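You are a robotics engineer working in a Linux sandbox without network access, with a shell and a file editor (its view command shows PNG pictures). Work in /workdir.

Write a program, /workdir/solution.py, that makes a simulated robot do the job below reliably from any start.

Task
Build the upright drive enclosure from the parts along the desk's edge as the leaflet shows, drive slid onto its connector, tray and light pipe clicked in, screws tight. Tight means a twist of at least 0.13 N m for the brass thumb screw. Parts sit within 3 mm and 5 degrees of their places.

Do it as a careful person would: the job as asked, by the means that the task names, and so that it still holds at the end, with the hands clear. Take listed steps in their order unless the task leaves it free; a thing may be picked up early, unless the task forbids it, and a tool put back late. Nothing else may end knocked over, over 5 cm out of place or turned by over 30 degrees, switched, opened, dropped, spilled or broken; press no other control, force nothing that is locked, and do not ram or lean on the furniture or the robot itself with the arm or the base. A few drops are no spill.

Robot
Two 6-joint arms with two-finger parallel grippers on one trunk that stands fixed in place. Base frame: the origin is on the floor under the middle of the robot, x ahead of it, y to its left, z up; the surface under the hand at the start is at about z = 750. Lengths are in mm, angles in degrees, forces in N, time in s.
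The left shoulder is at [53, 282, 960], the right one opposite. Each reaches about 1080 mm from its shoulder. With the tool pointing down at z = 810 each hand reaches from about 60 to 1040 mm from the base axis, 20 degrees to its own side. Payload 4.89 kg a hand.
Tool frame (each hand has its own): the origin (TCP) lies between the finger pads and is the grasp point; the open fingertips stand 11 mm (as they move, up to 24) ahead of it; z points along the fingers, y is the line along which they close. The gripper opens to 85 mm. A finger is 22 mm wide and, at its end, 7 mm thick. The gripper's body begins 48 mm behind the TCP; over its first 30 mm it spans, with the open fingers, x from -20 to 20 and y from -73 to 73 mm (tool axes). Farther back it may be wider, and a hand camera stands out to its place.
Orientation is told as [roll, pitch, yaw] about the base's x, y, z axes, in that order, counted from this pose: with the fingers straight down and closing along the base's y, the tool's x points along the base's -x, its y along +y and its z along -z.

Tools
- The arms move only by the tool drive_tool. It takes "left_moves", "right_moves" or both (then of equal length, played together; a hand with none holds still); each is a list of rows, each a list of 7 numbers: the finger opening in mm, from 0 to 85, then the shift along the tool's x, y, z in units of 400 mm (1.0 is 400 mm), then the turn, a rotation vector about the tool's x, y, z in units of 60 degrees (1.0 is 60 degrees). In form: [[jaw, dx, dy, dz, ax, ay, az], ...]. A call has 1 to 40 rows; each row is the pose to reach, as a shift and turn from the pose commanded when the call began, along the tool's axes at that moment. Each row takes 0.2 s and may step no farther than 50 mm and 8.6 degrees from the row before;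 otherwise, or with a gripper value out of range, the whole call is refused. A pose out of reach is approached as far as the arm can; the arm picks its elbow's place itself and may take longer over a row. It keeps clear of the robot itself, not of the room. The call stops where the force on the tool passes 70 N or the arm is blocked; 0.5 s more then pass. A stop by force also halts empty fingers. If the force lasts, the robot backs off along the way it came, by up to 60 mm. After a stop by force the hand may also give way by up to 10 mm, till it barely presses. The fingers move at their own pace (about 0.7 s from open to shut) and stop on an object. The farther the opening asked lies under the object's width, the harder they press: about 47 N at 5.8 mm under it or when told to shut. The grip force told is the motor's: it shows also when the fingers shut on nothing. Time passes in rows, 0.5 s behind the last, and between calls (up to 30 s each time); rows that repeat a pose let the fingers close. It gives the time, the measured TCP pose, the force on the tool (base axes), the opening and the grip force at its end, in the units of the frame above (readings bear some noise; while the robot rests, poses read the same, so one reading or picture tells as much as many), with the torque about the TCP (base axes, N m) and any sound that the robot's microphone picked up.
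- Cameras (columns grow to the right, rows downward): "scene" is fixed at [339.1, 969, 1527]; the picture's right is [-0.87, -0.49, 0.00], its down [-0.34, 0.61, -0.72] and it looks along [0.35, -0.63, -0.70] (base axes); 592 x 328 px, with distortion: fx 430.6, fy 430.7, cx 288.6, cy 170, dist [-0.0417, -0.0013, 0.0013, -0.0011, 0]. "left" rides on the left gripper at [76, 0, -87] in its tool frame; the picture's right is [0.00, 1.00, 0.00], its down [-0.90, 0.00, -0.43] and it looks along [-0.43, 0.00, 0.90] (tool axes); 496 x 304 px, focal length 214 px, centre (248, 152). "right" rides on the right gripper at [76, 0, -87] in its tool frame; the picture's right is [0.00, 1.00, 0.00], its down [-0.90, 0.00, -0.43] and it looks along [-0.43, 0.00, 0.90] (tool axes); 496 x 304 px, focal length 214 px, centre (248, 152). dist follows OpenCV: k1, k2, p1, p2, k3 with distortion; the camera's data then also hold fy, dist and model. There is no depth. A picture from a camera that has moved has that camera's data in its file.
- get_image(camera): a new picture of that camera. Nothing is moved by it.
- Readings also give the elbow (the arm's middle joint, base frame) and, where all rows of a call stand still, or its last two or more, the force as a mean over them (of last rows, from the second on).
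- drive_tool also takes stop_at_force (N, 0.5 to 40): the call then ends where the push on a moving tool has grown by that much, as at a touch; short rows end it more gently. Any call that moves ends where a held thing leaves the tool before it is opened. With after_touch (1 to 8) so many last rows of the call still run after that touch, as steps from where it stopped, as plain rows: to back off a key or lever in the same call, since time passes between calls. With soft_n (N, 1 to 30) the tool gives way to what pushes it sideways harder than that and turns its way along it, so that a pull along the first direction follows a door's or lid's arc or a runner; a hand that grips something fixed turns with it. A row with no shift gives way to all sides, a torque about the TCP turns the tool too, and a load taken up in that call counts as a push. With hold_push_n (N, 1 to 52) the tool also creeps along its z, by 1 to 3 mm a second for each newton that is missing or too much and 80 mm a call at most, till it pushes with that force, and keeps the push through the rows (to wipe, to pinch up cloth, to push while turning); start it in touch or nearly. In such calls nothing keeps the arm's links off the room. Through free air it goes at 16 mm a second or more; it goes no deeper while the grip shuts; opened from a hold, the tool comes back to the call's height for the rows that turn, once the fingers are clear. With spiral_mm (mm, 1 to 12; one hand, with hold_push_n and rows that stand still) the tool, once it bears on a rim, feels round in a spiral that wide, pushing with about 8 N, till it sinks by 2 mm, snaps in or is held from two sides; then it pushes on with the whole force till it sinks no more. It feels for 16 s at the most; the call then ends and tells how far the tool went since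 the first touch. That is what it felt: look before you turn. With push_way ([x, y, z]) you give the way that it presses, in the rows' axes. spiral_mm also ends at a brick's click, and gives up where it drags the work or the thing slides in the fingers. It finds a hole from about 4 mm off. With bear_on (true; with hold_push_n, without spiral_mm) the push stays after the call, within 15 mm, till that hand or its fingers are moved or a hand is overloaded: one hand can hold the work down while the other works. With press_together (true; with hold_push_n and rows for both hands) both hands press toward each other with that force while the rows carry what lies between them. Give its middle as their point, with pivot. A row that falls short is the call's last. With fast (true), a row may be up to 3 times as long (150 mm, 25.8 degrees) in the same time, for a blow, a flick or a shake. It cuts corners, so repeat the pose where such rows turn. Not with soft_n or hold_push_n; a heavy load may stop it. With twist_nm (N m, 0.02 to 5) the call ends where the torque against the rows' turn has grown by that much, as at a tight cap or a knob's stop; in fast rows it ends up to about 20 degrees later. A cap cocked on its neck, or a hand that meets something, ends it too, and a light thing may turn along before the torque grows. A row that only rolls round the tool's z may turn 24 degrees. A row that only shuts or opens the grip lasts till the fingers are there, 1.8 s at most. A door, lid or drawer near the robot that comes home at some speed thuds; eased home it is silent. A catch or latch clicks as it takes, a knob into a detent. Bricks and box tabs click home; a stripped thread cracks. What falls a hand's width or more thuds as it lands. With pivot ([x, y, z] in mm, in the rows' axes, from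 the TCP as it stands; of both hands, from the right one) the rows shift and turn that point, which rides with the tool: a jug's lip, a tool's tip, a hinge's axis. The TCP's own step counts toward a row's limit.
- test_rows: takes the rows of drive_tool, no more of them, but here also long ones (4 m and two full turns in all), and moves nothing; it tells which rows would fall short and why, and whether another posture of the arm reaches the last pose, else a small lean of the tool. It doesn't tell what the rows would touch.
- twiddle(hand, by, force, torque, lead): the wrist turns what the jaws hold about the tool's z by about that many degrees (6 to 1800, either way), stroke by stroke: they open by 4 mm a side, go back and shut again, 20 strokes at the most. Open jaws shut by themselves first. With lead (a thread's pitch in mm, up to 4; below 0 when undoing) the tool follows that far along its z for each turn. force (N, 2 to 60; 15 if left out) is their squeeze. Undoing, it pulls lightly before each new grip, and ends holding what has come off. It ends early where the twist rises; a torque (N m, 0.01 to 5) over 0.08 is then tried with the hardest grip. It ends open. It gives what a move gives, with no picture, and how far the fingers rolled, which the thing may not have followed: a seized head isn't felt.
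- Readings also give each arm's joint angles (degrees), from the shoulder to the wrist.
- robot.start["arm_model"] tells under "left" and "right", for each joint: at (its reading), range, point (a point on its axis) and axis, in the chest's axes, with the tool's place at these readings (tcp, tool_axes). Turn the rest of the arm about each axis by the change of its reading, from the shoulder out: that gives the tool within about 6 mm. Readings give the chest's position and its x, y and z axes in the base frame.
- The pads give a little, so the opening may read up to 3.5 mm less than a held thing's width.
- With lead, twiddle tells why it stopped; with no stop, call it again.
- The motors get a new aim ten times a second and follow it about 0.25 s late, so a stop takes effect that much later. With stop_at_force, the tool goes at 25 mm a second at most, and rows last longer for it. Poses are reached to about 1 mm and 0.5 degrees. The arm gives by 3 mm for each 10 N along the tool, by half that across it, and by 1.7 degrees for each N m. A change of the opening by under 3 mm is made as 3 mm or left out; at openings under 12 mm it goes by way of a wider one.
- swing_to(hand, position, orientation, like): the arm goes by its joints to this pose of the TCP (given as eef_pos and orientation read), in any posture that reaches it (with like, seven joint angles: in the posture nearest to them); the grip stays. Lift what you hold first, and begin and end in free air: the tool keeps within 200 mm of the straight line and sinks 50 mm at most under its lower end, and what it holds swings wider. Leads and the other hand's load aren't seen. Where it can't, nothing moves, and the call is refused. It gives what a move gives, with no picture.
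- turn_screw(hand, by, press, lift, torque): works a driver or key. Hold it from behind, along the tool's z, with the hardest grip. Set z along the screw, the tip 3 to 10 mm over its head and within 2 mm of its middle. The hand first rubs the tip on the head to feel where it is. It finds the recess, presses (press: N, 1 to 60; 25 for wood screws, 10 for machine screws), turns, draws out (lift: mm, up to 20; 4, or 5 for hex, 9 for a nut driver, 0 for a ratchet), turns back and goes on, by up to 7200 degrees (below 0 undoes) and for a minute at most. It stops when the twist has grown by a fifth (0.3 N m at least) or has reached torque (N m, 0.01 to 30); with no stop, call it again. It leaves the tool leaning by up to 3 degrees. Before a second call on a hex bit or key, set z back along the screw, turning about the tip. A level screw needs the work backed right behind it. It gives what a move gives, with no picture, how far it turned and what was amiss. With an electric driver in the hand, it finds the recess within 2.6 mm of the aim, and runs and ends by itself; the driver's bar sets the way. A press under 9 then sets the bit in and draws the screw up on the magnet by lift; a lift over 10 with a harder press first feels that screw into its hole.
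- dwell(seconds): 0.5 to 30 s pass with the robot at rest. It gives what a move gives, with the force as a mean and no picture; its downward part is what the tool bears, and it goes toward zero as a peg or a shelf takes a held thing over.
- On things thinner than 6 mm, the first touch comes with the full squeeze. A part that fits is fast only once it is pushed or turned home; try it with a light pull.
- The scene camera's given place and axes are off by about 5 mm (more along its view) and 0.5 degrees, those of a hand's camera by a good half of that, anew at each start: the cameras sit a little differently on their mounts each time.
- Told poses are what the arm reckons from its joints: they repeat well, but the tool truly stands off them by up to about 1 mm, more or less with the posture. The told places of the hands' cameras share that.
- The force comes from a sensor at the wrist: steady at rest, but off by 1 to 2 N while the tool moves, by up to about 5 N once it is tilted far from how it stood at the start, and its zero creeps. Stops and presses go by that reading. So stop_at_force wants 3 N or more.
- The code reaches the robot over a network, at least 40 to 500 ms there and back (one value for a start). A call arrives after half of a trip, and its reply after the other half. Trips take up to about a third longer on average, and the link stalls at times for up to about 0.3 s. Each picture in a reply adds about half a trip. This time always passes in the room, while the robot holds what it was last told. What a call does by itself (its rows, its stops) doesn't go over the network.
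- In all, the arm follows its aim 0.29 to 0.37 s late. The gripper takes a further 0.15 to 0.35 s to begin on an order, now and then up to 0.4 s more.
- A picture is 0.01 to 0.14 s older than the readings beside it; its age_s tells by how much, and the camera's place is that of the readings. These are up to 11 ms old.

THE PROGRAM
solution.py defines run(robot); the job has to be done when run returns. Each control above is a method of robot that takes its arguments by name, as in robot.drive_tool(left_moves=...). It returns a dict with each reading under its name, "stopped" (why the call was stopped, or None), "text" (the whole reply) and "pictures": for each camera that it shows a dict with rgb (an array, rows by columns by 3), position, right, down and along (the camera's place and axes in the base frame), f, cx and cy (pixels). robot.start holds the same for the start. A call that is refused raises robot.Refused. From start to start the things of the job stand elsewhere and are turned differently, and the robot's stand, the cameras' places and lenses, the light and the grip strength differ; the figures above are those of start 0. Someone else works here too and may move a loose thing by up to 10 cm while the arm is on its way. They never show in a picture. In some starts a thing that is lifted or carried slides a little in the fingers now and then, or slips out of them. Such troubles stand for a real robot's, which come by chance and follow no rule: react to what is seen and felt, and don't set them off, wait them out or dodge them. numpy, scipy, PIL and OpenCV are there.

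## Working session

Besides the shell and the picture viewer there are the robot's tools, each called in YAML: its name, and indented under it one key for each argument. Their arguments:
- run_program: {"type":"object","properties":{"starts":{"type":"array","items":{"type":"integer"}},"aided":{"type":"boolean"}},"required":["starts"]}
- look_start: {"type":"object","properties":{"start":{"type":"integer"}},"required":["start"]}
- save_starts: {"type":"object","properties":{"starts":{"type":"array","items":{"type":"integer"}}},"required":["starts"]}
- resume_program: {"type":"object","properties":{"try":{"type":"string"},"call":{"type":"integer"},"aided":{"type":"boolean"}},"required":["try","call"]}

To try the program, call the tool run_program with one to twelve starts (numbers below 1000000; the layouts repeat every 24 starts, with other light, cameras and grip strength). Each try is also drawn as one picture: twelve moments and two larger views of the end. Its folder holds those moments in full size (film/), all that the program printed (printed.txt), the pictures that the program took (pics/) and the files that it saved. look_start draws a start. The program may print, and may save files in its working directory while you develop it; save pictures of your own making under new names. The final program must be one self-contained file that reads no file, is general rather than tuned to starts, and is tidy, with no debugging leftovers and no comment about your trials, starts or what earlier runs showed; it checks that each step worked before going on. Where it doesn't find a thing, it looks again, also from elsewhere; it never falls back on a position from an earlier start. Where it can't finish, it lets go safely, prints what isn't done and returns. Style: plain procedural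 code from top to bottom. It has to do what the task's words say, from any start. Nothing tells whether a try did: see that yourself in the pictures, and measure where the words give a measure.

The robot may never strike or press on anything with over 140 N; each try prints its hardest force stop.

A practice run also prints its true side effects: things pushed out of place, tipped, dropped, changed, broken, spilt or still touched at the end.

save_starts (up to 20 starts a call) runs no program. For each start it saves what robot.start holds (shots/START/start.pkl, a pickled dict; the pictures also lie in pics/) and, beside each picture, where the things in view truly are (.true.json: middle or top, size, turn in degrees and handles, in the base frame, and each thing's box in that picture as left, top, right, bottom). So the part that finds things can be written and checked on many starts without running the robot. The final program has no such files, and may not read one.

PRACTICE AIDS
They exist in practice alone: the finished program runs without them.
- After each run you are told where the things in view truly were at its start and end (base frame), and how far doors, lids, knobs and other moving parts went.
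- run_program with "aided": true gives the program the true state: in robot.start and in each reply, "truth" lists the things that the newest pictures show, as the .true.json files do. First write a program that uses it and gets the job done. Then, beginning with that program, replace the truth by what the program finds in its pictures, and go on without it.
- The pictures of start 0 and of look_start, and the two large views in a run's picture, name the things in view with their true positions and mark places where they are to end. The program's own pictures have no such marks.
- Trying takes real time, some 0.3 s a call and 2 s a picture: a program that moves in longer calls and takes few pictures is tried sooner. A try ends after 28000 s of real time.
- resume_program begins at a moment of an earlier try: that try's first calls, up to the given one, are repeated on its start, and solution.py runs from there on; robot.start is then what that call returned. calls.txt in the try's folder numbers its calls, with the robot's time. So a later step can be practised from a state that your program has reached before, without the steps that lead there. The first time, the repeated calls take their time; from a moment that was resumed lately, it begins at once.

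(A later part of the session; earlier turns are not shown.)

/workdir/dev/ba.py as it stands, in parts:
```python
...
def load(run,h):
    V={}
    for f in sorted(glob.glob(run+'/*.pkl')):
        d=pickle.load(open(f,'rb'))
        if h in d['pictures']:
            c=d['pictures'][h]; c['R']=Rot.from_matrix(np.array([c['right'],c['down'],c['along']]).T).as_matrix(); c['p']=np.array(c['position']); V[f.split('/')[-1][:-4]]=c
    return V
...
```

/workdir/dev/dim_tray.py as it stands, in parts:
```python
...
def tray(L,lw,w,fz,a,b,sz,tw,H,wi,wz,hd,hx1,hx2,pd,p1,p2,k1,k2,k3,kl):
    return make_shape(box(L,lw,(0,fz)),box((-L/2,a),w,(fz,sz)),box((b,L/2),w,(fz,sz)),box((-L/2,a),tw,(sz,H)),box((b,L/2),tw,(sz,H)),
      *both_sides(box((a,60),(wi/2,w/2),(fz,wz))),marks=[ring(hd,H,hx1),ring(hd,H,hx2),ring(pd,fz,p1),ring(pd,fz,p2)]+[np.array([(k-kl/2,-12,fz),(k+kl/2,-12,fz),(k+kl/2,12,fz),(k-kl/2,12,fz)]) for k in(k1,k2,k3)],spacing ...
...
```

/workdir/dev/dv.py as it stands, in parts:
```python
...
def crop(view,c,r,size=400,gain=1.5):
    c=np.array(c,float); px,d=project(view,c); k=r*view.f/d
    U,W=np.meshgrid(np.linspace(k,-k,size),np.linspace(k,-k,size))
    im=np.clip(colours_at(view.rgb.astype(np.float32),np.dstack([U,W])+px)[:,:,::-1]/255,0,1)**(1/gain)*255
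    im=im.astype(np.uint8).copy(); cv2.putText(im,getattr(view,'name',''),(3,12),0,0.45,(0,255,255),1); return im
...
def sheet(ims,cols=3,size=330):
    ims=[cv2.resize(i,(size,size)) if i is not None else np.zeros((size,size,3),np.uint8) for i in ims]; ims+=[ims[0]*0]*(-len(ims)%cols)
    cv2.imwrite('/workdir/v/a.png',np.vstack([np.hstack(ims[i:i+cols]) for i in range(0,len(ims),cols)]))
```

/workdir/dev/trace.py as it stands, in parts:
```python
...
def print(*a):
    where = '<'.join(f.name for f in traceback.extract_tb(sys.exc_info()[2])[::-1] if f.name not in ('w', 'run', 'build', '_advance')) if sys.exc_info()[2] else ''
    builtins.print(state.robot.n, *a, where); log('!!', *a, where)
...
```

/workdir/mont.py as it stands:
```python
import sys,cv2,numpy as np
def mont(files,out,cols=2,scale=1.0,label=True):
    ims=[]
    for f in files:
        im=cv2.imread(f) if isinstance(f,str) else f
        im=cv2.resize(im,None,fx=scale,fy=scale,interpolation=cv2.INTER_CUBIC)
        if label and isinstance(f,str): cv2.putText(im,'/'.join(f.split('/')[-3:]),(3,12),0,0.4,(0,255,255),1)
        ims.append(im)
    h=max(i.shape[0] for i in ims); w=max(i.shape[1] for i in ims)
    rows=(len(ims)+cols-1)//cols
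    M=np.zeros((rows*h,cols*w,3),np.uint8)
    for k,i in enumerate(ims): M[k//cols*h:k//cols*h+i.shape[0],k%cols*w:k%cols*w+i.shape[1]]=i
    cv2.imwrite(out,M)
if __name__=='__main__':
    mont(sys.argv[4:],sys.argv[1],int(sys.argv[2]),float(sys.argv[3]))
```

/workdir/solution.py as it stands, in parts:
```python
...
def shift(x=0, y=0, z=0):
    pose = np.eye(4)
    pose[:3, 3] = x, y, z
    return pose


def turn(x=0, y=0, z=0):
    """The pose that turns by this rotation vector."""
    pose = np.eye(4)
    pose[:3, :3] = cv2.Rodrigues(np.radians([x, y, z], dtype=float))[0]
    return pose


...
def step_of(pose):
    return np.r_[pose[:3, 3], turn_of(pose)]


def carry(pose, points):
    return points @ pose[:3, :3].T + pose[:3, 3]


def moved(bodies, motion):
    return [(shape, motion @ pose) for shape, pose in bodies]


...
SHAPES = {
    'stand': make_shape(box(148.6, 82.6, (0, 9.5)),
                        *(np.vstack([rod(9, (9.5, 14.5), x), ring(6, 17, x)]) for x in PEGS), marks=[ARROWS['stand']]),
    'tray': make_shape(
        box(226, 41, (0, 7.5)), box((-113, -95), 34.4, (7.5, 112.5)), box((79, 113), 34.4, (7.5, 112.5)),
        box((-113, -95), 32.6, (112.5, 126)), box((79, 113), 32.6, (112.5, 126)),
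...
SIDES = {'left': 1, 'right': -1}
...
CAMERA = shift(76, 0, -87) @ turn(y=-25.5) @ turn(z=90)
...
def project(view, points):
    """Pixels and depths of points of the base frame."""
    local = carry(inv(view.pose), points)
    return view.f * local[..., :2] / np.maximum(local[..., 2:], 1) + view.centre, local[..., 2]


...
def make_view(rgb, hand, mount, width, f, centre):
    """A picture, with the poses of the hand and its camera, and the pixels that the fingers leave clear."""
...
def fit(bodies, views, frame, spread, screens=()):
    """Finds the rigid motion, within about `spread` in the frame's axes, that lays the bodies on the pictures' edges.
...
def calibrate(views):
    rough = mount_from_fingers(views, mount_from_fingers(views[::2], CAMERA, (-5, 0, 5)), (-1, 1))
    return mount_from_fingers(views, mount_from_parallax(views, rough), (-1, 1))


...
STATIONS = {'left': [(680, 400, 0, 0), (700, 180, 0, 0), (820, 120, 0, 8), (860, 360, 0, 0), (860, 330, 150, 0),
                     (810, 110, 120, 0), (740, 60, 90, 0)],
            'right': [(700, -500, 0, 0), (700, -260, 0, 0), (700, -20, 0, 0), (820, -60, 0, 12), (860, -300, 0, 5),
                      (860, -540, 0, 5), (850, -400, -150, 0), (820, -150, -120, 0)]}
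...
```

run_program:
  starts: [108,109,110,111,112,113,114,115,116,117,118,119]

```text
start 108: the program ran to its end; ended at 2402 s after 737 calls; force stops 0; side effects: none; picture: runs/048_start108/film.png
truly, at the start (base frame, mm): enclosure stand middle [865.0, -51.0, 758.0], turned 78.0 degrees; damper pad middle [864.0, -252.0, 755.0], turned 157.0 degrees; damper pad middle [791.0, 144.0, 755.0], turned 46.0 degrees; damper pad middle [817.0, -199.0, 755.0], turned 112.0 degrees; bridge board middle [682.0, -386.0, 802.0], turned -4.0 degrees; locking wedge middle [685.0, -340.0, 806.0], turned -94.0 degrees; drive rail middle [899.0, 130.0, 757.0], turned -89.0 degrees; upright sleeve middle [871.0, 273.0, 812.0], turned -177.0 degrees; upright tray middle [849.0, -437.0, 769.0], turned 81.0 degrees; archive drive middle [702.0, 160.0, 805.0], turned 7.0 degrees; brass thumb screw middle [658.0, -476.0, 761.0], turned 81.0 degrees; brass thumb screw middle [700.0, -144.0, 761.0], turned -46.0 degrees; light pipe middle [705.0, -25.0, 756.0], turned -67.0 degrees; archive drive holder middle [702.0, 160.0, 761.0], turned -83.0 degrees; enclosure parts holder middle [688.0, -295.0, 760.0], turned -94.0 degrees
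truly, at the end (base frame, mm): enclosure stand middle [814.0, -35.0, 758.0], turned -90.0 degrees; upright sleeve middle [814.0, -35.0, 829.0], turned -89.0 degrees; upright tray middle [814.0, -35.0, 823.0], turned -89.0 degrees; brass thumb screw middle [815.0, -139.0, 889.0], turned 99.0 degrees; brass thumb screw middle [813.0, 69.0, 889.0], turned -57.0 degrees; light pipe middle [815.0, -103.0, 887.0], turned -179.0 degrees; enclosure leaflet middle [782.0, 542.0, 883.0], turned -78.0 degrees; enclosure parts holder middle [688.0, -295.0, 760.0], turned -94.0 degrees
truly, parts that move: screw box lid turns from 0 (shut) to 150 (open) degrees: -0 at the start, -0 to -0 on the way, -0 at the end
The enclosure is built.

start 109: the program ran to its end; ended at 3465 s after 986 calls; force stops 0; side effects: none; picture: runs/048_start109/film.png
truly, at the start (base frame, mm): enclosure stand middle [897.0, -36.0, 760.0], turned 17.0 degrees; damper pad middle [658.0, -25.0, 755.0], turned 69.0 degrees; damper pad middle [758.0, -355.0, 755.0], turned 76.0 degrees; damper pad middle [851.0, -142.0, 755.0], turned 164.0 degrees; bridge board middle [697.0, -349.0, 802.0], turned 0.0 degrees; locking wedge middle [697.0, -303.0, 806.0], turned -90.0 degrees; drive rail middle [698.0, -66.0, 757.0], turned 90.0 degrees; upright sleeve middle [845.0, 182.0, 810.0], turned -93.0 degrees; upright tray middle [887.0, -235.0, 815.0], turned 177.0 degrees; archive drive middle [692.0, 182.0, 805.0], turned 8.0 degrees; brass thumb screw middle [739.0, -532.0, 761.0], turned 32.0 degrees; brass thumb screw middle [807.0, -129.0, 761.0], turned 96.0 degrees; light pipe middle [823.0, -380.0, 756.0], turned 153.0 degrees; archive drive holder middle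 [692.0, 182.0, 761.0], turned -82.0 degrees; enclosure parts holder middle [697.0, -258.0, 760.0], turned -90.0 degrees; rail holder middle [752.0, -60.0, 755.0], turned -90.0 degrees
truly, at the end (base frame, mm): enclosure stand middle [687.0, -35.0, 758.0], turned -91.0 degrees; upright sleeve middle [687.0, -34.0, 829.0], turned -91.0 degrees; upright tray middle [687.0, -35.0, 823.0], turned -91.0 degrees; brass thumb screw middle [685.0, -139.0, 889.0], turned 2.0 degrees; light pipe middle [686.0, -102.0, 887.0], turned 164.0 degrees; enclosure leaflet middle [783.0, 575.0, 883.0], turned -81.0 degrees
truly, parts that move: screw box lid turns from 0 (shut) to 150 (open) degrees: -0 at the start, -0 to -0 on the way, -0 at the end; black enclosure power switch turns from -12 (shut) to 12 (open) degrees: -12 at the start, -12 to -12 on the way, -12 at the end
Setback: something has slipped from the right hand.
Setback: something has slipped from the right hand.
Setback: the board does not go in.
Setback: something has slipped from the right hand.
The enclosure is built.

start 110: the program ran to its end; ended at 2458 s after 740 calls; force stops 0; side effects: none; picture: runs/048_start110/film.png
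truly, at the start (base frame, mm): enclosure stand middle [876.0, 9.0, 760.0], turned -15.0 degrees; damper pad middle [663.0, -92.0, 755.0], turned 117.0 degrees; damper pad middle [641.0, -210.0, 755.0], turned 45.0 degrees; damper pad middle [719.0, -86.0, 755.0], turned 131.0 degrees; bridge board middle [712.0, -326.0, 802.0], turned 0.0 degrees; locking wedge middle [712.0, -280.0, 806.0], turned -90.0 degrees; drive rail middle [731.0, 41.0, 763.0], turned -109.0 degrees; upright sleeve middle [859.0, 219.0, 810.0], turned -88.0 degrees; upright tray middle [854.0, -245.0, 769.0], turned -92.0 degrees; archive drive middle [750.0, 234.0, 805.0], turned 13.0 degrees; brass thumb screw middle [659.0, -143.0, 761.0], turned -129.0 degrees; brass thumb screw middle [676.0, -410.0, 761.0], turned 85.0 degrees; light pipe middle [759.0, -239.0, 756.0], turned -98.0 degrees; archive drive holder middle [750.0, 234.0, 761.0], turned -77.0 degrees; enclosure parts holder middle [712.0, -235.0, 760.0], turned -90.0 degrees; rail holder middle [731.0, 40.0, 755.0], turned -109.0 degrees
truly, at the end (base frame, mm): enclosure stand middle [806.0, -2.0, 758.0], turned 91.0 degrees; upright sleeve middle [806.0, -2.0, 829.0], turned 91.0 degrees; upright tray middle [806.0, -2.0, 823.0], turned 91.0 degrees; brass thumb screw middle [808.0, -106.0, 889.0], turned -165.0 degrees; brass thumb screw middle [804.0, 102.0, 889.0], turned 99.0 degrees; light pipe middle [804.0, 66.0, 887.0], turned 165.0 degrees; enclosure leaflet middle [779.0, 599.0, 883.0], turned -79.0 degrees
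truly, parts that move: screw box lid turns from 0 (shut) to 150 (open) degrees: -0 at the start, -0 to -0 on the way, -0 at the end
The enclosure is built.

start 111: the program ran to its end; ended at 2556 s after 737 calls; force stops 0; side effects: none; picture: runs/048_start111/film.png
truly, at the start (base frame, mm): enclosure stand middle [916.0, -25.0, 758.0], turned 58.0 degrees; damper pad middle [713.0, -33.0, 755.0], turned -79.0 degrees; damper pad middle [732.0, 70.0, 755.0], turned 48.0 degrees; damper pad middle [693.0, -152.0, 755.0], turned -76.0 degrees; bridge board middle [749.0, -327.0, 802.0], turned -1.0 degrees; locking wedge middle [750.0, -281.0, 806.0], turned -92.0 degrees; drive rail middle [707.0, 265.0, 757.0], turned -86.0 degrees; upright sleeve middle [858.0, 191.0, 810.0], turned -88.0 degrees; upright tray middle [844.0, -302.0, 813.0], turned 90.0 degrees; archive drive middle [780.0, 237.0, 805.0], turned 1.0 degrees; brass thumb screw middle [728.0, -422.0, 761.0], turned -13.0 degrees; brass thumb screw middle [915.0, -154.0, 761.0], turned -123.0 degrees; enclosure parts holder middle [752.0, -236.0, 760.0], turned -92.0 degrees; archive drive holder middle [780.0, 237.0, 761.0], turned -89.0 degrees; rail holder middle [802.0, -10.0, 755.0], turned -90.0 degrees
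truly, at the end (base frame, mm): enclosure stand middle [717.0, 13.0, 758.0], turned 87.0 degrees; upright sleeve middle [718.0, 12.0, 829.0], turned 87.0 degrees; upright tray middle [717.0, 13.0, 823.0], turned 87.0 degrees; brass thumb screw middle [712.0, -91.0, 889.0], turned -25.0 degrees; brass thumb screw middle [723.0, 117.0, 889.0], turned -107.0 degrees; light pipe middle [721.0, 80.0, 887.0], turned 163.0 degrees
truly, parts that move: screw box lid turns from 0 (shut) to 150 (open) degrees: -0 at the start, -0 to -0 on the way, -0 at the end
The enclosure is built.

start 112: the program ran to its end; ended at 2579 s after 763 calls; force stops 0; side effects: none; picture: runs/048_start112/film.png
truly, at the start (base frame, mm): enclosure stand middle [912.0, 77.0, 758.0], turned 106.0 degrees; damper pad middle [823.0, 261.0, 755.0], turned 116.0 degrees; bridge board middle [744.0, -218.0, 802.0], turned -3.0 degrees; locking wedge middle [746.0, -172.0, 806.0], turned -93.0 degrees; drive rail middle [728.0, 143.0, 756.0], turned 26.0 degrees; upright sleeve middle [875.0, 318.0, 810.0], turned -90.0 degrees; upright tray middle [906.0, -271.0, 769.0], turned -94.0 degrees; archive drive middle [726.0, 322.0, 805.0], turned 5.0 degrees; brass thumb screw middle [683.0, -36.0, 761.0], turned -43.0 degrees; brass thumb screw middle [815.0, -25.0, 761.0], turned -76.0 degrees; light pipe middle [777.0, -271.0, 756.0], turned -129.0 degrees; archive drive holder middle [726.0, 322.0, 761.0], turned -85.0 degrees; enclosure parts holder middle [749.0, -127.0, 760.0], turned -93.0 degrees; rail holder middle [802.0, 90.0, 755.0], turned -90.0 degrees
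truly, at the end (base frame, mm): enclosure stand middle [735.0, 118.0, 758.0], turned 83.0 degrees; upright sleeve middle [734.0, 117.0, 829.0], turned 83.0 degrees; upright tray middle [735.0, 118.0, 823.0], turned 83.0 degrees; archive drive middle [733.0, 109.0, 825.0], turned 173.0 degrees; brass thumb screw middle [747.0, 221.0, 889.0], turned -134.0 degrees; archive drive holder middle [726.0, 322.0, 761.0], turned -85.0 degrees
truly, parts that move: screw box lid turns from 0 (shut) to 150 (open) degrees: -0 at the start, -0 to -0 on the way, -0 at the end; black enclosure power switch turns from -12 (shut) to 12 (open) degrees: -12 at the start, -12 to -12 on the way, -12 at the end
The enclosure is built.

start 113: the program ran to its end; ended at 2438 s after 792 calls; force stops 0; side effects: none; picture: runs/048_start113/film.png
truly, at the start (base frame, mm): enclosure stand middle [930.0, -67.0, 760.0], turned -4.0 degrees; damper pad middle [715.0, -44.0, 755.0], turned 75.0 degrees; damper pad middle [688.0, -121.0, 755.0], turned -48.0 degrees; damper pad middle [852.0, -181.0, 755.0], turned 176.0 degrees; bridge board middle [741.0, -427.0, 802.0], turned 4.0 degrees; locking wedge middle [738.0, -382.0, 806.0], turned -86.0 degrees; drive rail middle [825.0, 18.0, 757.0], turned -2.0 degrees; upright sleeve middle [918.0, 147.0, 812.0], turned -161.0 degrees; upright tray middle [883.0, -389.0, 813.0], turned 58.0 degrees; archive drive middle [742.0, 135.0, 805.0], turned 9.0 degrees; brass thumb screw middle [926.0, -249.0, 761.0], turned -54.0 degrees; brass thumb screw middle [926.0, -186.0, 761.0], turned -85.0 degrees; light pipe middle [758.0, -530.0, 756.0], turned -73.0 degrees; enclosure parts holder middle [735.0,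 -337.0, 760.0], turned -86.0 degrees; archive drive holder middle [742.0, 135.0, 761.0], turned -81.0 degrees; rail holder middle [802.0, -110.0, 755.0], turned -90.0 degrees
truly, at the end (base frame, mm): enclosure stand middle [722.0, -93.0, 758.0], turned 98.0 degrees; upright sleeve middle [722.0, -93.0, 829.0], turned 98.0 degrees; upright tray middle [722.0, -93.0, 823.0], turned 98.0 degrees; brass thumb screw middle [737.0, -196.0, 889.0], turned -55.0 degrees; brass thumb screw middle [707.0, 10.0, 889.0], turned -87.0 degrees; light pipe middle [712.0, -26.0, 887.0], turned -7.0 degrees; enclosure leaflet middle [827.0, 464.0, 883.0], turned -81.0 degrees; enclosure parts holder middle [735.0, -337.0, 760.0], turned -86.0 degrees
Setback: something has slipped from the right hand.
The enclosure is built.

start 114: the program ran to its end; ended at 2366 s after 701 calls; force stops 0; side effects: none; picture: runs/048_start114/film.png
truly, at the start (base frame, mm): enclosure stand middle [833.0, 37.0, 758.0], turned -97.0 degrees; damper pad middle [694.0, -2.0, 755.0], turned -76.0 degrees; damper pad middle [642.0, 259.0, 755.0], turned 35.0 degrees; bridge board middle [707.0, -275.0, 802.0], turned 0.0 degrees; locking wedge middle [707.0, -229.0, 806.0], turned -90.0 degrees; drive rail middle [888.0, -135.0, 757.0], turned -74.0 degrees; upright sleeve middle [817.0, 269.0, 810.0], turned -86.0 degrees; upright tray middle [807.0, -230.0, 813.0], turned 81.0 degrees; archive drive middle [729.0, 217.0, 805.0], turned 3.0 degrees; brass thumb screw middle [683.0, 3.0, 771.0], turned -113.0 degrees; brass thumb screw middle [661.0, -46.0, 761.0], turned -107.0 degrees; light pipe middle [634.0, 105.0, 756.0], turned -89.0 degrees; enclosure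 leaflet middle [776.0, 632.0, 883.0], turned -80.0 degrees; archive drive holder middle [729.0, 217.0, 761.0], turned -87.0 degrees; enclosure parts holder middle [707.0, -184.0, 760.0], turned -90.0 degrees; rail holder middle [752.0, 40.0, 755.0], turned -90.0 degrees
truly, at the end (base frame, mm): enclosure stand middle [813.0, 14.0, 758.0], turned -90.0 degrees; upright sleeve middle [812.0, 14.0, 829.0], turned -90.0 degrees; upright tray middle [813.0, 14.0, 823.0], turned -90.0 degrees; brass thumb screw middle [812.0, -90.0, 889.0], turned -151.0 degrees; brass thumb screw middle [813.0, 118.0, 889.0], turned -86.0 degrees; light pipe middle [812.0, -54.0, 887.0], turned 148.0 degrees; enclosure leaflet middle [776.0, 632.0, 883.0], turned -80.0 degrees
truly, parts that move: screw box lid turns from 0 (shut) to 150 (open) degrees: -0 at the start, -0 to -0 on the way, -0 at the end
The enclosure is built.

start 115: the program ran to its end; ended at 2230 s after 638 calls; force stops 0; side effects: none; picture: runs/048_start115/film.png
truly, at the start (base frame, mm): enclosure stand middle [845.0, -56.0, 758.0], turned 88.0 degrees; damper pad middle [763.0, -87.0, 755.0], turned 142.0 degrees; damper pad middle [845.0, -324.0, 755.0], turned 114.0 degrees; damper pad middle [726.0, -365.0, 755.0], turned -175.0 degrees; bridge board middle [662.0, -376.0, 802.0], turned 0.0 degrees; locking wedge middle [662.0, -330.0, 806.0], turned -90.0 degrees; drive rail middle [639.0, -2.0, 757.0], turned -102.0 degrees; upright sleeve middle [796.0, 155.0, 810.0], turned 133.0 degrees; upright tray middle [775.0, -288.0, 813.0], turned -90.0 degrees; archive drive middle [649.0, 159.0, 805.0], turned -1.0 degrees; brass thumb screw middle [711.0,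 -244.0, 761.0], turned -50.0 degrees; brass thumb screw middle [637.0, -134.0, 761.0], turned 6.0 degrees; light pipe middle [595.0, -459.0, 756.0], turned 65.0 degrees; enclosure parts holder middle [662.0, -285.0, 760.0], turned -90.0 degrees; archive drive holder middle [649.0, 159.0, 761.0], turned -91.0 degrees; rail holder middle [702.0, -60.0, 755.0], turned -90.0 degrees
truly, at the end (base frame, mm): enclosure stand middle [761.0, 43.0, 758.0], turned 121.0 degrees; upright sleeve middle [762.0, 43.0, 829.0], turned 120.0 degrees; upright tray middle [761.0, 43.0, 823.0], turned 120.0 degrees; brass thumb screw middle [814.0, -46.0, 889.0], turned -29.0 degrees; brass thumb screw middle [709.0, 133.0, 889.0], turned 58.0 degrees; light pipe middle [728.0, 101.0, 887.0], turned -149.0 degrees; enclosure leaflet middle [750.0, 491.0, 883.0], turned -87.0 degrees; enclosure parts holder middle [662.0, -285.0, 760.0], turned -90.0 degrees
truly, parts that move: screw box lid turns from 0 (shut) to 150 (open) degrees: -0 at the start, -0 to -0 on the way, -0 at the end
The enclosure is built.

start 116: the program ran to its end; ended at 2505 s after 763 calls; force stops 0; side effects: none; picture: runs/048_start116/film.png
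truly, at the start (base frame, mm): enclosure stand middle [849.0, 35.0, 758.0], turned 108.0 degrees; damper pad middle [668.0, 32.0, 755.0], turned 156.0 degrees; damper pad middle [650.0, 106.0, 755.0], turned 92.0 degrees; damper pad middle [641.0, -214.0, 755.0], turned -84.0 degrees; bridge board middle [704.0, -310.0, 802.0], turned -1.0 degrees; locking wedge middle [705.0, -264.0, 806.0], turned -91.0 degrees; drive rail middle [721.0, -15.0, 763.0], turned -94.0 degrees; upright sleeve middle [895.0, 223.0, 812.0], turned 172.0 degrees; upright tray middle [861.0, -300.0, 769.0], turned -95.0 degrees; archive drive middle [718.0, 176.0, 805.0], turned -8.0 degrees; brass thumb screw middle [658.0, -388.0, 761.0], turned -137.0 degrees; brass thumb screw middle [765.0, -125.0, 761.0], turned -127.0 degrees; light pipe middle [887.0, -147.0, 756.0], turned -16.0 degrees; enclosure parts holder middle [706.0, -219.0, 760.0], turned -91.0 degrees; archive drive holder middle [718.0, 176.0, 761.0], turned -98.0 degrees; rail holder middle [722.0, -15.0, 755.0], turned -94.0 degrees
truly, at the end (base frame, mm): enclosure stand middle [807.0, 0.0, 758.0], turned -85.0 degrees; upright sleeve middle [807.0, 0.0, 829.0], turned -85.0 degrees; upright tray middle [807.0, 0.0, 823.0], turned -85.0 degrees; brass thumb screw middle [797.0, 104.0, 889.0], turned 168.0 degrees; enclosure leaflet middle [793.0, 559.0, 883.0], turned -85.0 degrees
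truly, parts that move: screw box lid turns from 0 (shut) to 150 (open) degrees: -0 at the start, -0 to -0 on the way, -0 at the end
The enclosure is built.

start 117: the program ran to its end; ended at 2522 s after 758 calls; force stops 0; side effects: none; picture: runs/048_start117/film.png
truly, at the start (base frame, mm): enclosure stand middle [903.0, -98.0, 758.0], turned 1.0 degrees; damper pad middle [886.0, -220.0, 755.0], turned -99.0 degrees; damper pad middle [935.0, -271.0, 755.0], turned -109.0 degrees; damper pad middle [939.0, -204.0, 755.0], turned -33.0 degrees; bridge board middle [762.0, -426.0, 802.0], turned 0.0 degrees; locking wedge middle [762.0, -380.0, 806.0], turned -90.0 degrees; drive rail middle [703.0, -248.0, 757.0], turned 96.0 degrees; upright sleeve middle [935.0, 102.0, 812.0], turned -151.0 degrees; upright tray middle [812.0, -558.0, 769.0], turned 172.0 degrees; archive drive middle [734.0, 101.0, 805.0], turned 7.0 degrees; brass thumb screw middle [690.0, -338.0, 761.0], turned -84.0 degrees; brass thumb screw middle [910.0, -330.0, 761.0], turned -9.0 degrees; light pipe middle [842.0, -379.0, 756.0], turned -45.0 degrees; enclosure parts holder middle [762.0, -335.0, 760.0], turned -90.0 degrees; archive drive holder middle [734.0, 101.0, 761.0], turned -83.0 degrees
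truly, at the end (base frame, mm): enclosure stand middle [730.0, -101.0, 758.0], turned 101.0 degrees; upright sleeve middle [729.0, -102.0, 829.0], turned 100.0 degrees; upright tray middle [730.0, -101.0, 823.0], turned 100.0 degrees; brass thumb screw middle [749.0, -204.0, 889.0], turned -79.0 degrees; brass thumb screw middle [711.0, 1.0, 889.0], turned -12.0 degrees; light pipe middle [717.0, -35.0, 887.0], turned -172.0 degrees
truly, parts that move: screw box lid turns from 0 (shut) to 150 (open) degrees: -0 at the start, -0 to -0 on the way, -0 at the end
The enclosure is built.

start 118: the program ran to its end; ended at 2782 s after 771 calls; force stops 0; side effects: none; picture: runs/048_start118/film.png
truly, at the start (base frame, mm): enclosure stand middle [864.0, -58.0, 758.0], turned -2.0 degrees; damper pad middle [644.0, 99.0, 755.0], turned 79.0 degrees; damper pad middle [668.0, -465.0, 755.0], turned -155.0 degrees; damper pad middle [684.0, -124.0, 755.0], turned -114.0 degrees; bridge board middle [703.0, -406.0, 802.0], turned 1.0 degrees; locking wedge middle [703.0, -361.0, 806.0], turned -90.0 degrees; drive rail middle [876.0, -163.0, 757.0], turned -17.0 degrees; upright sleeve middle [874.0, 134.0, 812.0], turned 166.0 degrees; upright tray middle [868.0, -327.0, 770.0], turned -177.0 degrees; archive drive middle [705.0, 90.0, 805.0], turned 0.0 degrees; brass thumb screw middle [887.0, -451.0, 761.0], turned 99.0 degrees; brass thumb screw middle [708.0, -26.0, 761.0], turned 145.0 degrees; light pipe middle [849.0, -526.0, 756.0], turned 153.0 degrees; archive drive holder middle [705.0, 90.0, 761.0], turned -90.0 degrees; enclosure parts holder middle [702.0, -316.0, 760.0], turned -90.0 degrees; rail holder middle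 [752.0, -110.0, 755.0], turned -90.0 degrees
truly, at the end (base frame, mm): enclosure stand middle [810.0, 0.0, 758.0], turned 98.0 degrees; upright sleeve middle [810.0, -1.0, 829.0], turned 97.0 degrees; upright tray middle [810.0, 0.0, 823.0], turned 98.0 degrees; brass thumb screw middle [824.0, -104.0, 889.0], turned 99.0 degrees; brass thumb screw middle [796.0, 103.0, 889.0], turned 172.0 degrees; enclosure leaflet middle [786.0, 470.0, 883.0], turned -83.0 degrees; enclosure parts holder middle [702.0, -316.0, 760.0], turned -90.0 degrees
truly, parts that move: screw box lid turns from 0 (shut) to 150 (open) degrees: -0 at the start, -0 to -0 on the way, -0 at the end; black enclosure power switch turns from -12 (shut) to 12 (open) degrees: -12 at the start, -12 to -12 on the way, -12 at the end
Setback: something has slipped from the right hand.
The enclosure is built.

start 119: the program ran to its end; ended at 2980 s after 937 calls; force stops 0; side effects: none; picture: runs/048_start119/film.png
truly, at the start (base frame, mm): enclosure stand middle [902.0, 160.0, 758.0], turned -70.0 degrees; damper pad middle [692.0, -184.0, 755.0], turned 160.0 degrees; damper pad middle [704.0, -251.0, 755.0], turned -126.0 degrees; damper pad middle [711.0, -24.0, 755.0], turned 38.0 degrees; bridge board middle [762.0, -326.0, 802.0], turned 0.0 degrees; locking wedge middle [762.0, -280.0, 806.0], turned -90.0 degrees; drive rail middle [919.0, -93.0, 757.0], turned 4.0 degrees; upright sleeve middle [925.0, 301.0, 812.0], turned -9.0 degrees; upright tray middle [879.0, -246.0, 813.0], turned -93.0 degrees; archive drive middle [726.0, 168.0, 805.0], turned 2.0 degrees; brass thumb screw middle [817.0, -459.0, 761.0], turned 56.0 degrees; brass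 thumb screw middle [807.0, -304.0, 761.0], turned 124.0 degrees; enclosure parts holder middle [762.0, -235.0, 760.0], turned -90.0 degrees; archive drive holder middle [726.0, 168.0, 761.0], turned -88.0 degrees; rail holder middle [802.0, -10.0, 755.0], turned -90.0 degrees
truly, at the end (base frame, mm): enclosure stand middle [832.0, 137.0, 758.0], turned -82.0 degrees; upright sleeve middle [832.0, 137.0, 829.0], turned -82.0 degrees; upright tray middle [832.0, 137.0, 823.0], turned -82.0 degrees; brass thumb screw middle [847.0, 34.0, 889.0], turned 74.0 degrees; brass thumb screw middle [818.0, 240.0, 889.0], turned 75.0 degrees; light pipe middle [841.0, 70.0, 887.0], turned -172.0 degrees
truly, parts that move: screw box lid turns from 0 (shut) to 150 (open) degrees: -0 at the start, -0 to -0 on the way, -0 at the end
Setback: the board does not go in.
The enclosure is built.
```

```bash
cd /workdir; cp solution.py dev/solution048.py
grep -c ' ok ' /tmp/fuzz2.txt; grep -v ' ok ' /tmp/fuzz2.txt | cut -c1-900; grep -c HIT /tmp/fuzz2.txt
cat > dev/verify2.py <<'E'
"""measures the parts in an unaided run's own pictures, relative to the tray. usage: RUN start:x,y,yaw ..."""
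from dv import *
import json
def views(d):
    for f in sorted(glob.glob(d+'/pics/*_[lr]*.json')):
        if 'true' in f: continue
        c=json.load(open(f)); T=shift(*c['position']); T[:3,:3]=Rotation.from_matrix(np.array([c['right'],c['down'],c['along']]).T).as_matrix()
        tool=T@inv(CAMERA); side=f.split('_')[-1][:-5]
        yield SimpleNamespace(rgb=cv2.imread(f[:-4]+'png')[:,:,::-1].copy(),tool=tool,side=side,f=c['f'],centre=np.array([c['cx'],c['cy']])-.5,n=int(f.split('/')[-1].split('_')[0]))
SEAT={'pad0':('pad',shift(-62,0,4)),'pad1':('pad',shift(-10,0,4)),'pad2':('pad',shift(40,0,4)),'board':('board',shift(71.7,0,8)),'drive':('drive',shift(-9.3,0,14)),'wedge':('wedge',shift(-88.8,0,8)),
      'rail':('rail',shift(-15,6.6,115.6)),'sleeve':('sleeve',shift(z=8)),'screw0':('screw',shift(-104,0,128)),'screw1':('screw',shift(104,0,128)),'pipe':('pipe',shift(68,0,128))}
GROUPS=[['pad0','pad1','pad2'],['board','drive','wedge','rail'],['sleeve','screw0','screw1','pipe']]
if __name__=='__main__':
  for a in sys.argv[2:]:
    s,p=a.split(':'); x,y,yaw=map(float,p.split(',')); P=shift(x,y,760)@turn(z=yaw); R=list(views(f'runs/{sys.argv[1]}_start{s}'))
    M={h:calibrate([make_view(v.rgb,v.tool,CAMERA,85,v.f,v.centre) for v in [v for v in R if v.side==h and v.n>0][:len(STATIONS[h])]]) for h in SIDES}
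    V=[]
    for v in R:
        px,d=project(SimpleNamespace(pose=v.tool@M[v.side],f=v.f,centre=v.centre),carry(P,np.array([0,0,60.])))
        if 0<d<330 and (abs(px-v.centre)<v.centre).all(): V.append(SimpleNamespace(**vars(make_view(v.rgb,v.tool,M[v.side],85,v.f,v.centre)),n=v.n))
    out=[]; ims=[]
    for g in GROUPS:
        B=[(SHAPES['stand'],P@shift(z=-10)),(SHAPES['tray'],P)]+[(SHAPES[SEAT[k][0]],P@SEAT[k][1]) for k in g]; F=[]
        for v in V:
            mo,m=fit(B,[v],P,(4,4,1,.2,.2,1.5))
            if m>.35:
                Q=moved(B,mo); S=[fit([b],[v],b[1],(.3,)*6,[c for c in Q if c is not b])[1] for b in Q[2:]]
                F.append((np.mean(np.sqrt(S)),v,Q))
        F.sort(key=lambda f:-f[0]); _,v,Q=F[0]; v.name=f'{s}/{v.n}'; ims.append(crop(v,carry(Q[1][1],np.array([0,0,15. if 'pad0' in g else 115])),95 if 'pad0' in g else 130))
        for i,k in enumerate(g):
            r=[]
            for _,v,Q in F[:4]:
                b=Q[2+i]; fr=shift(*carry(b[1],b[0].middle)-Q[1][1][:3,3])@Q[1][1]; mo,m=fit([b],[v],fr,(2,2,1,2,2,2),[c for c in Q if c is not b]); r.append((m,step_of(inv(fr)@mo@fr)))
            m,e=max(r,key=lambda r:r[0]); out.append('%s %.1fmm/%.0fd(%.2f)'%(k,norm(e[:3]),norm(e[3:5] if k[:3] in('scr','pip') else e[3:]),m))
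    print(s,*out,flush=True); pickle.dump(ims,open(f'/tmp/ver{s}.pkl','wb'))
E
pkill -f t_fuzz
(timeout 570 dev/py dev/verify2.py 048 108:814,-35,-89 109:687,-35,-91 110:806,-2,91 111:717,13,87 112:735,118,83 113:722,-93,98 > /tmp/v1.txt 2>&1 &); sleep 2; timeout 560 dev/py dev/verify2.py 048 114:813,14,-90 115:761,43,120 116:807,0,-85 117:730,-101,101 118:810,0,98 119:832,137,-82 > /tmp/v2.txt 2>&1; sleep 8; cat /tmp/v1.txt /tmp/v2.txt | cut -c1-330
```

```text
57
62 FAIL 045_start82 185 pad 240s 7 | pad:l11 DROP pad (798,26,111 lying) !!something has slipped from the left hand<drive<travel<fit_in !!the pad offers no hold<plan_sweep<any_plan<next_move !!the pad offers no hold<plan_sweep<any_plan<next_move !!the pad offers no hold<plan_sweep<any_plan<next_move !!the pad offers no hold<plan_sweep<any_plan<next_move !!the pad offers no hold<plan_sweep<any_plan<next_move !!the pad offers no hold<plan_sweep<any_plan<next_move
/workdir/dev/t_fuzz.py:48: UserWarning: Gimbal lock detected. Setting third angle to zero since it is not possible to uniquely determine all angles.
  return Fake.drive_tool(s,left_moves,right_moves,**o)
78 FAIL 046_start88 328 board 321s 7 | board:r9 DROP board (795,-232,89 lying) !!something has slipped from the right hand<drive<travel<fit_in !!the board offers no hold<plan_sweep<any_plan<next_move !!the board offers no hold<plan_sweep<any_plan<next_move !!the board offers no hold<plan_sweep<any_plan<next_move !!the board offers no hold<plan_sweep<any_plan<next_move !!the board offers no hold<plan_sweep<any_plan<next_move !!the board offers no hold<plan_sweep<any_plan<next_move
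80 FAIL 046_start88 366 drive 131s 7 | drive:l5 DROP drive (803,308,-88) !!something has slipped from the left hand<drive<travel<fit_in drive:l5 DROP drive (895,250,-135 lying) !!something has slipped from the left hand<drive<travel<fit_in drive:l400->(909,261,-135 lying) drive:l400->(912,280,-135 lying) drive:l400->(912,298,-135 lying) drive:l400->(906,333,-135 lying) drive:l400->(906,314,-135 lying) drive:l400->(906,332,-135 lying) drive:l400->(906,314,-135 lying) drive:l400->(906,333,-135 lying) drive:l400->(906,314,-135 lying) drive:l400->(906,332,-135 lying) drive:l400->(906,314,-135 lying) drive:l400->(906,332,-135 lying) !!the drive gets no nearer to its seat< drive:l400->(906,314,-135 lying) drive:l400->(907,332,-134 lying) drive:l400->(907,314,-134 lying) drive:l400->(907,333,-134 lying) drive:l400->(908,315,-134 lying) drive:l400->(908,332,-134 lying) drive:l400->(908,314,-134 
93 FAIL 046_start85 88 tray 353s 7 | stand:r6 !!the tray offers no hold<plan_sweep<any_plan<next_move
0
108 pad0 0.6mm/0d(0.83) pad1 0.4mm/0d(0.84) pad2 0.3mm/1d(0.84) board 0.5mm/0d(0.70) drive 0.8mm/1d(0.68) wedge 0.6mm/0d(0.83) rail 0.9mm/1d(0.89) sleeve 0.3mm/0d(0.82) screw0 0.2mm/0d(0.63) screw1 0.5mm/0d(0.75) pipe 0.3mm/0d(0.53)
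109 pad0 0.1mm/1d(0.81) pad1 0.6mm/0d(0.83) pad2 0.2mm/0d(0.81) board 0.7mm/0d(0.67) drive 0.7mm/1d(0.65) wedge 0.3mm/1d(0.78) rail 0.4mm/1d(0.86) sleeve 0.9mm/0d(0.83) screw0 1.1mm/1d(0.49) screw1 0.2mm/1d(0.75) pipe 0.3mm/0d(0.44)
110 pad0 0.3mm/0d(0.83) pad1 0.1mm/0d(0.84) pad2 0.4mm/0d(0.86) board 0.6mm/1d(0.46) drive 2.0mm/2d(0.60) wedge 0.0mm/0d(0.82) rail 0.6mm/1d(0.85) sleeve 0.8mm/0d(0.83) screw0 0.5mm/0d(0.79) screw1 0.2mm/0d(0.75) pipe 0.5mm/0d(0.61)
111 pad0 3.7mm/0d(0.78) pad1 3.4mm/1d(0.80) pad2 0.5mm/0d(0.80) board 3.0mm/2d(0.30) drive 0.9mm/0d(0.52) wedge 0.0mm/0d(0.00) rail 0.5mm/0d(0.54) sleeve 0.8mm/1d(0.83) screw0 0.7mm/1d(0.79) screw1 0.6mm/0d(0.66) pipe 0.8mm/0d(0.40)
112 pad0 0.9mm/1d(0.77) pad1 0.5mm/0d(0.81) pad2 2.5mm/1d(0.85) board 3.4mm/1d(0.47) drive 2.2mm/1d(0.63) wedge 2.0mm/1d(0.71) rail 0.7mm/1d(0.90) sleeve 0.4mm/0d(0.84) screw0 0.3mm/1d(0.79) screw1 1.0mm/0d(0.54) pipe 1.2mm/0d(0.24)
113 pad0 5.8mm/0d(0.84) pad1 6.2mm/1d(0.84) pad2 6.1mm/1d(0.83) board 1.9mm/1d(0.52) drive 5.0mm/3d(0.66) wedge 0.3mm/0d(0.47) rail 1.4mm/1d(0.82) sleeve 0.3mm/0d(0.83) screw0 0.5mm/1d(0.84) screw1 0.4mm/1d(0.75) pipe 2.9mm/1d(0.22)
114 pad0 0.5mm/0d(0.85) pad1 0.5mm/0d(0.88) pad2 0.7mm/0d(0.86) board 1.4mm/1d(0.70) drive 1.0mm/2d(0.71) wedge 0.5mm/1d(0.85) rail 0.7mm/1d(0.88) sleeve 0.2mm/0d(0.82) screw0 0.3mm/1d(0.67) screw1 0.5mm/2d(0.73) pipe 0.2mm/0d(0.63)
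115 pad0 0.1mm/0d(0.85) pad1 0.5mm/0d(0.83) pad2 0.4mm/0d(0.87) board 2.1mm/0d(0.59) drive 2.1mm/0d(0.67) wedge 0.9mm/1d(0.80) rail 0.7mm/1d(0.85) sleeve 0.6mm/0d(0.85) screw0 0.2mm/1d(0.81) screw1 0.8mm/1d(0.70) pipe 0.4mm/0d(0.55)
116 pad0 0.0mm/0d(0.00) pad1 0.7mm/0d(0.74) pad2 0.5mm/0d(0.62) board 8.9mm/1d(0.72) drive 0.9mm/1d(0.62) wedge 0.0mm/0d(0.00) rail 2.8mm/4d(0.54) sleeve 0.4mm/0d(0.84) screw0 0.4mm/1d(0.52) screw1 0.6mm/0d(0.72) pipe 0.1mm/0d(0.57)
117 pad0 0.2mm/0d(0.86) pad1 0.3mm/0d(0.88) pad2 0.2mm/0d(0.87) board 0.3mm/0d(0.74) drive 3.7mm/4d(0.67) wedge 0.3mm/1d(0.79) rail 0.6mm/1d(0.89) sleeve 0.3mm/0d(0.86) screw0 0.4mm/0d(0.82) screw1 0.5mm/1d(0.77) pipe 0.5mm/0d(0.67)
118 pad0 0.3mm/1d(0.82) pad1 0.4mm/0d(0.82) pad2 0.2mm/0d(0.82) board 0.3mm/1d(0.51) drive 2.7mm/4d(0.75) wedge 1.0mm/0d(0.71) rail 1.0mm/0d(0.86) sleeve 0.6mm/0d(0.81) screw0 0.2mm/0d(0.79) screw1 0.6mm/1d(0.67) pipe 0.3mm/0d(0.53)
119 pad0 0.4mm/0d(0.83) pad1 0.3mm/0d(0.86) pad2 0.4mm/0d(0.82) board 1.3mm/1d(0.70) drive 1.0mm/1d(0.65) wedge 0.4mm/0d(0.79) rail 0.7mm/0d(0.90) sleeve 0.5mm/0d(0.83) screw0 0.1mm/1d(0.60) screw1 0.5mm/1d(0.59) pipe 0.2mm/0d(0.58)
```

```bash
cd /workdir; cat > /tmp/a.py <<'E'
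from dv import *
I=[pickle.load(open(f'/tmp/ver{s}.pkl','rb')) for s in (111,112,113,116,117)]
sheet([im[j] for j in range(3) for im in I],5,300)
E
dev/py /tmp/a.py
```

```text
(no output)
```

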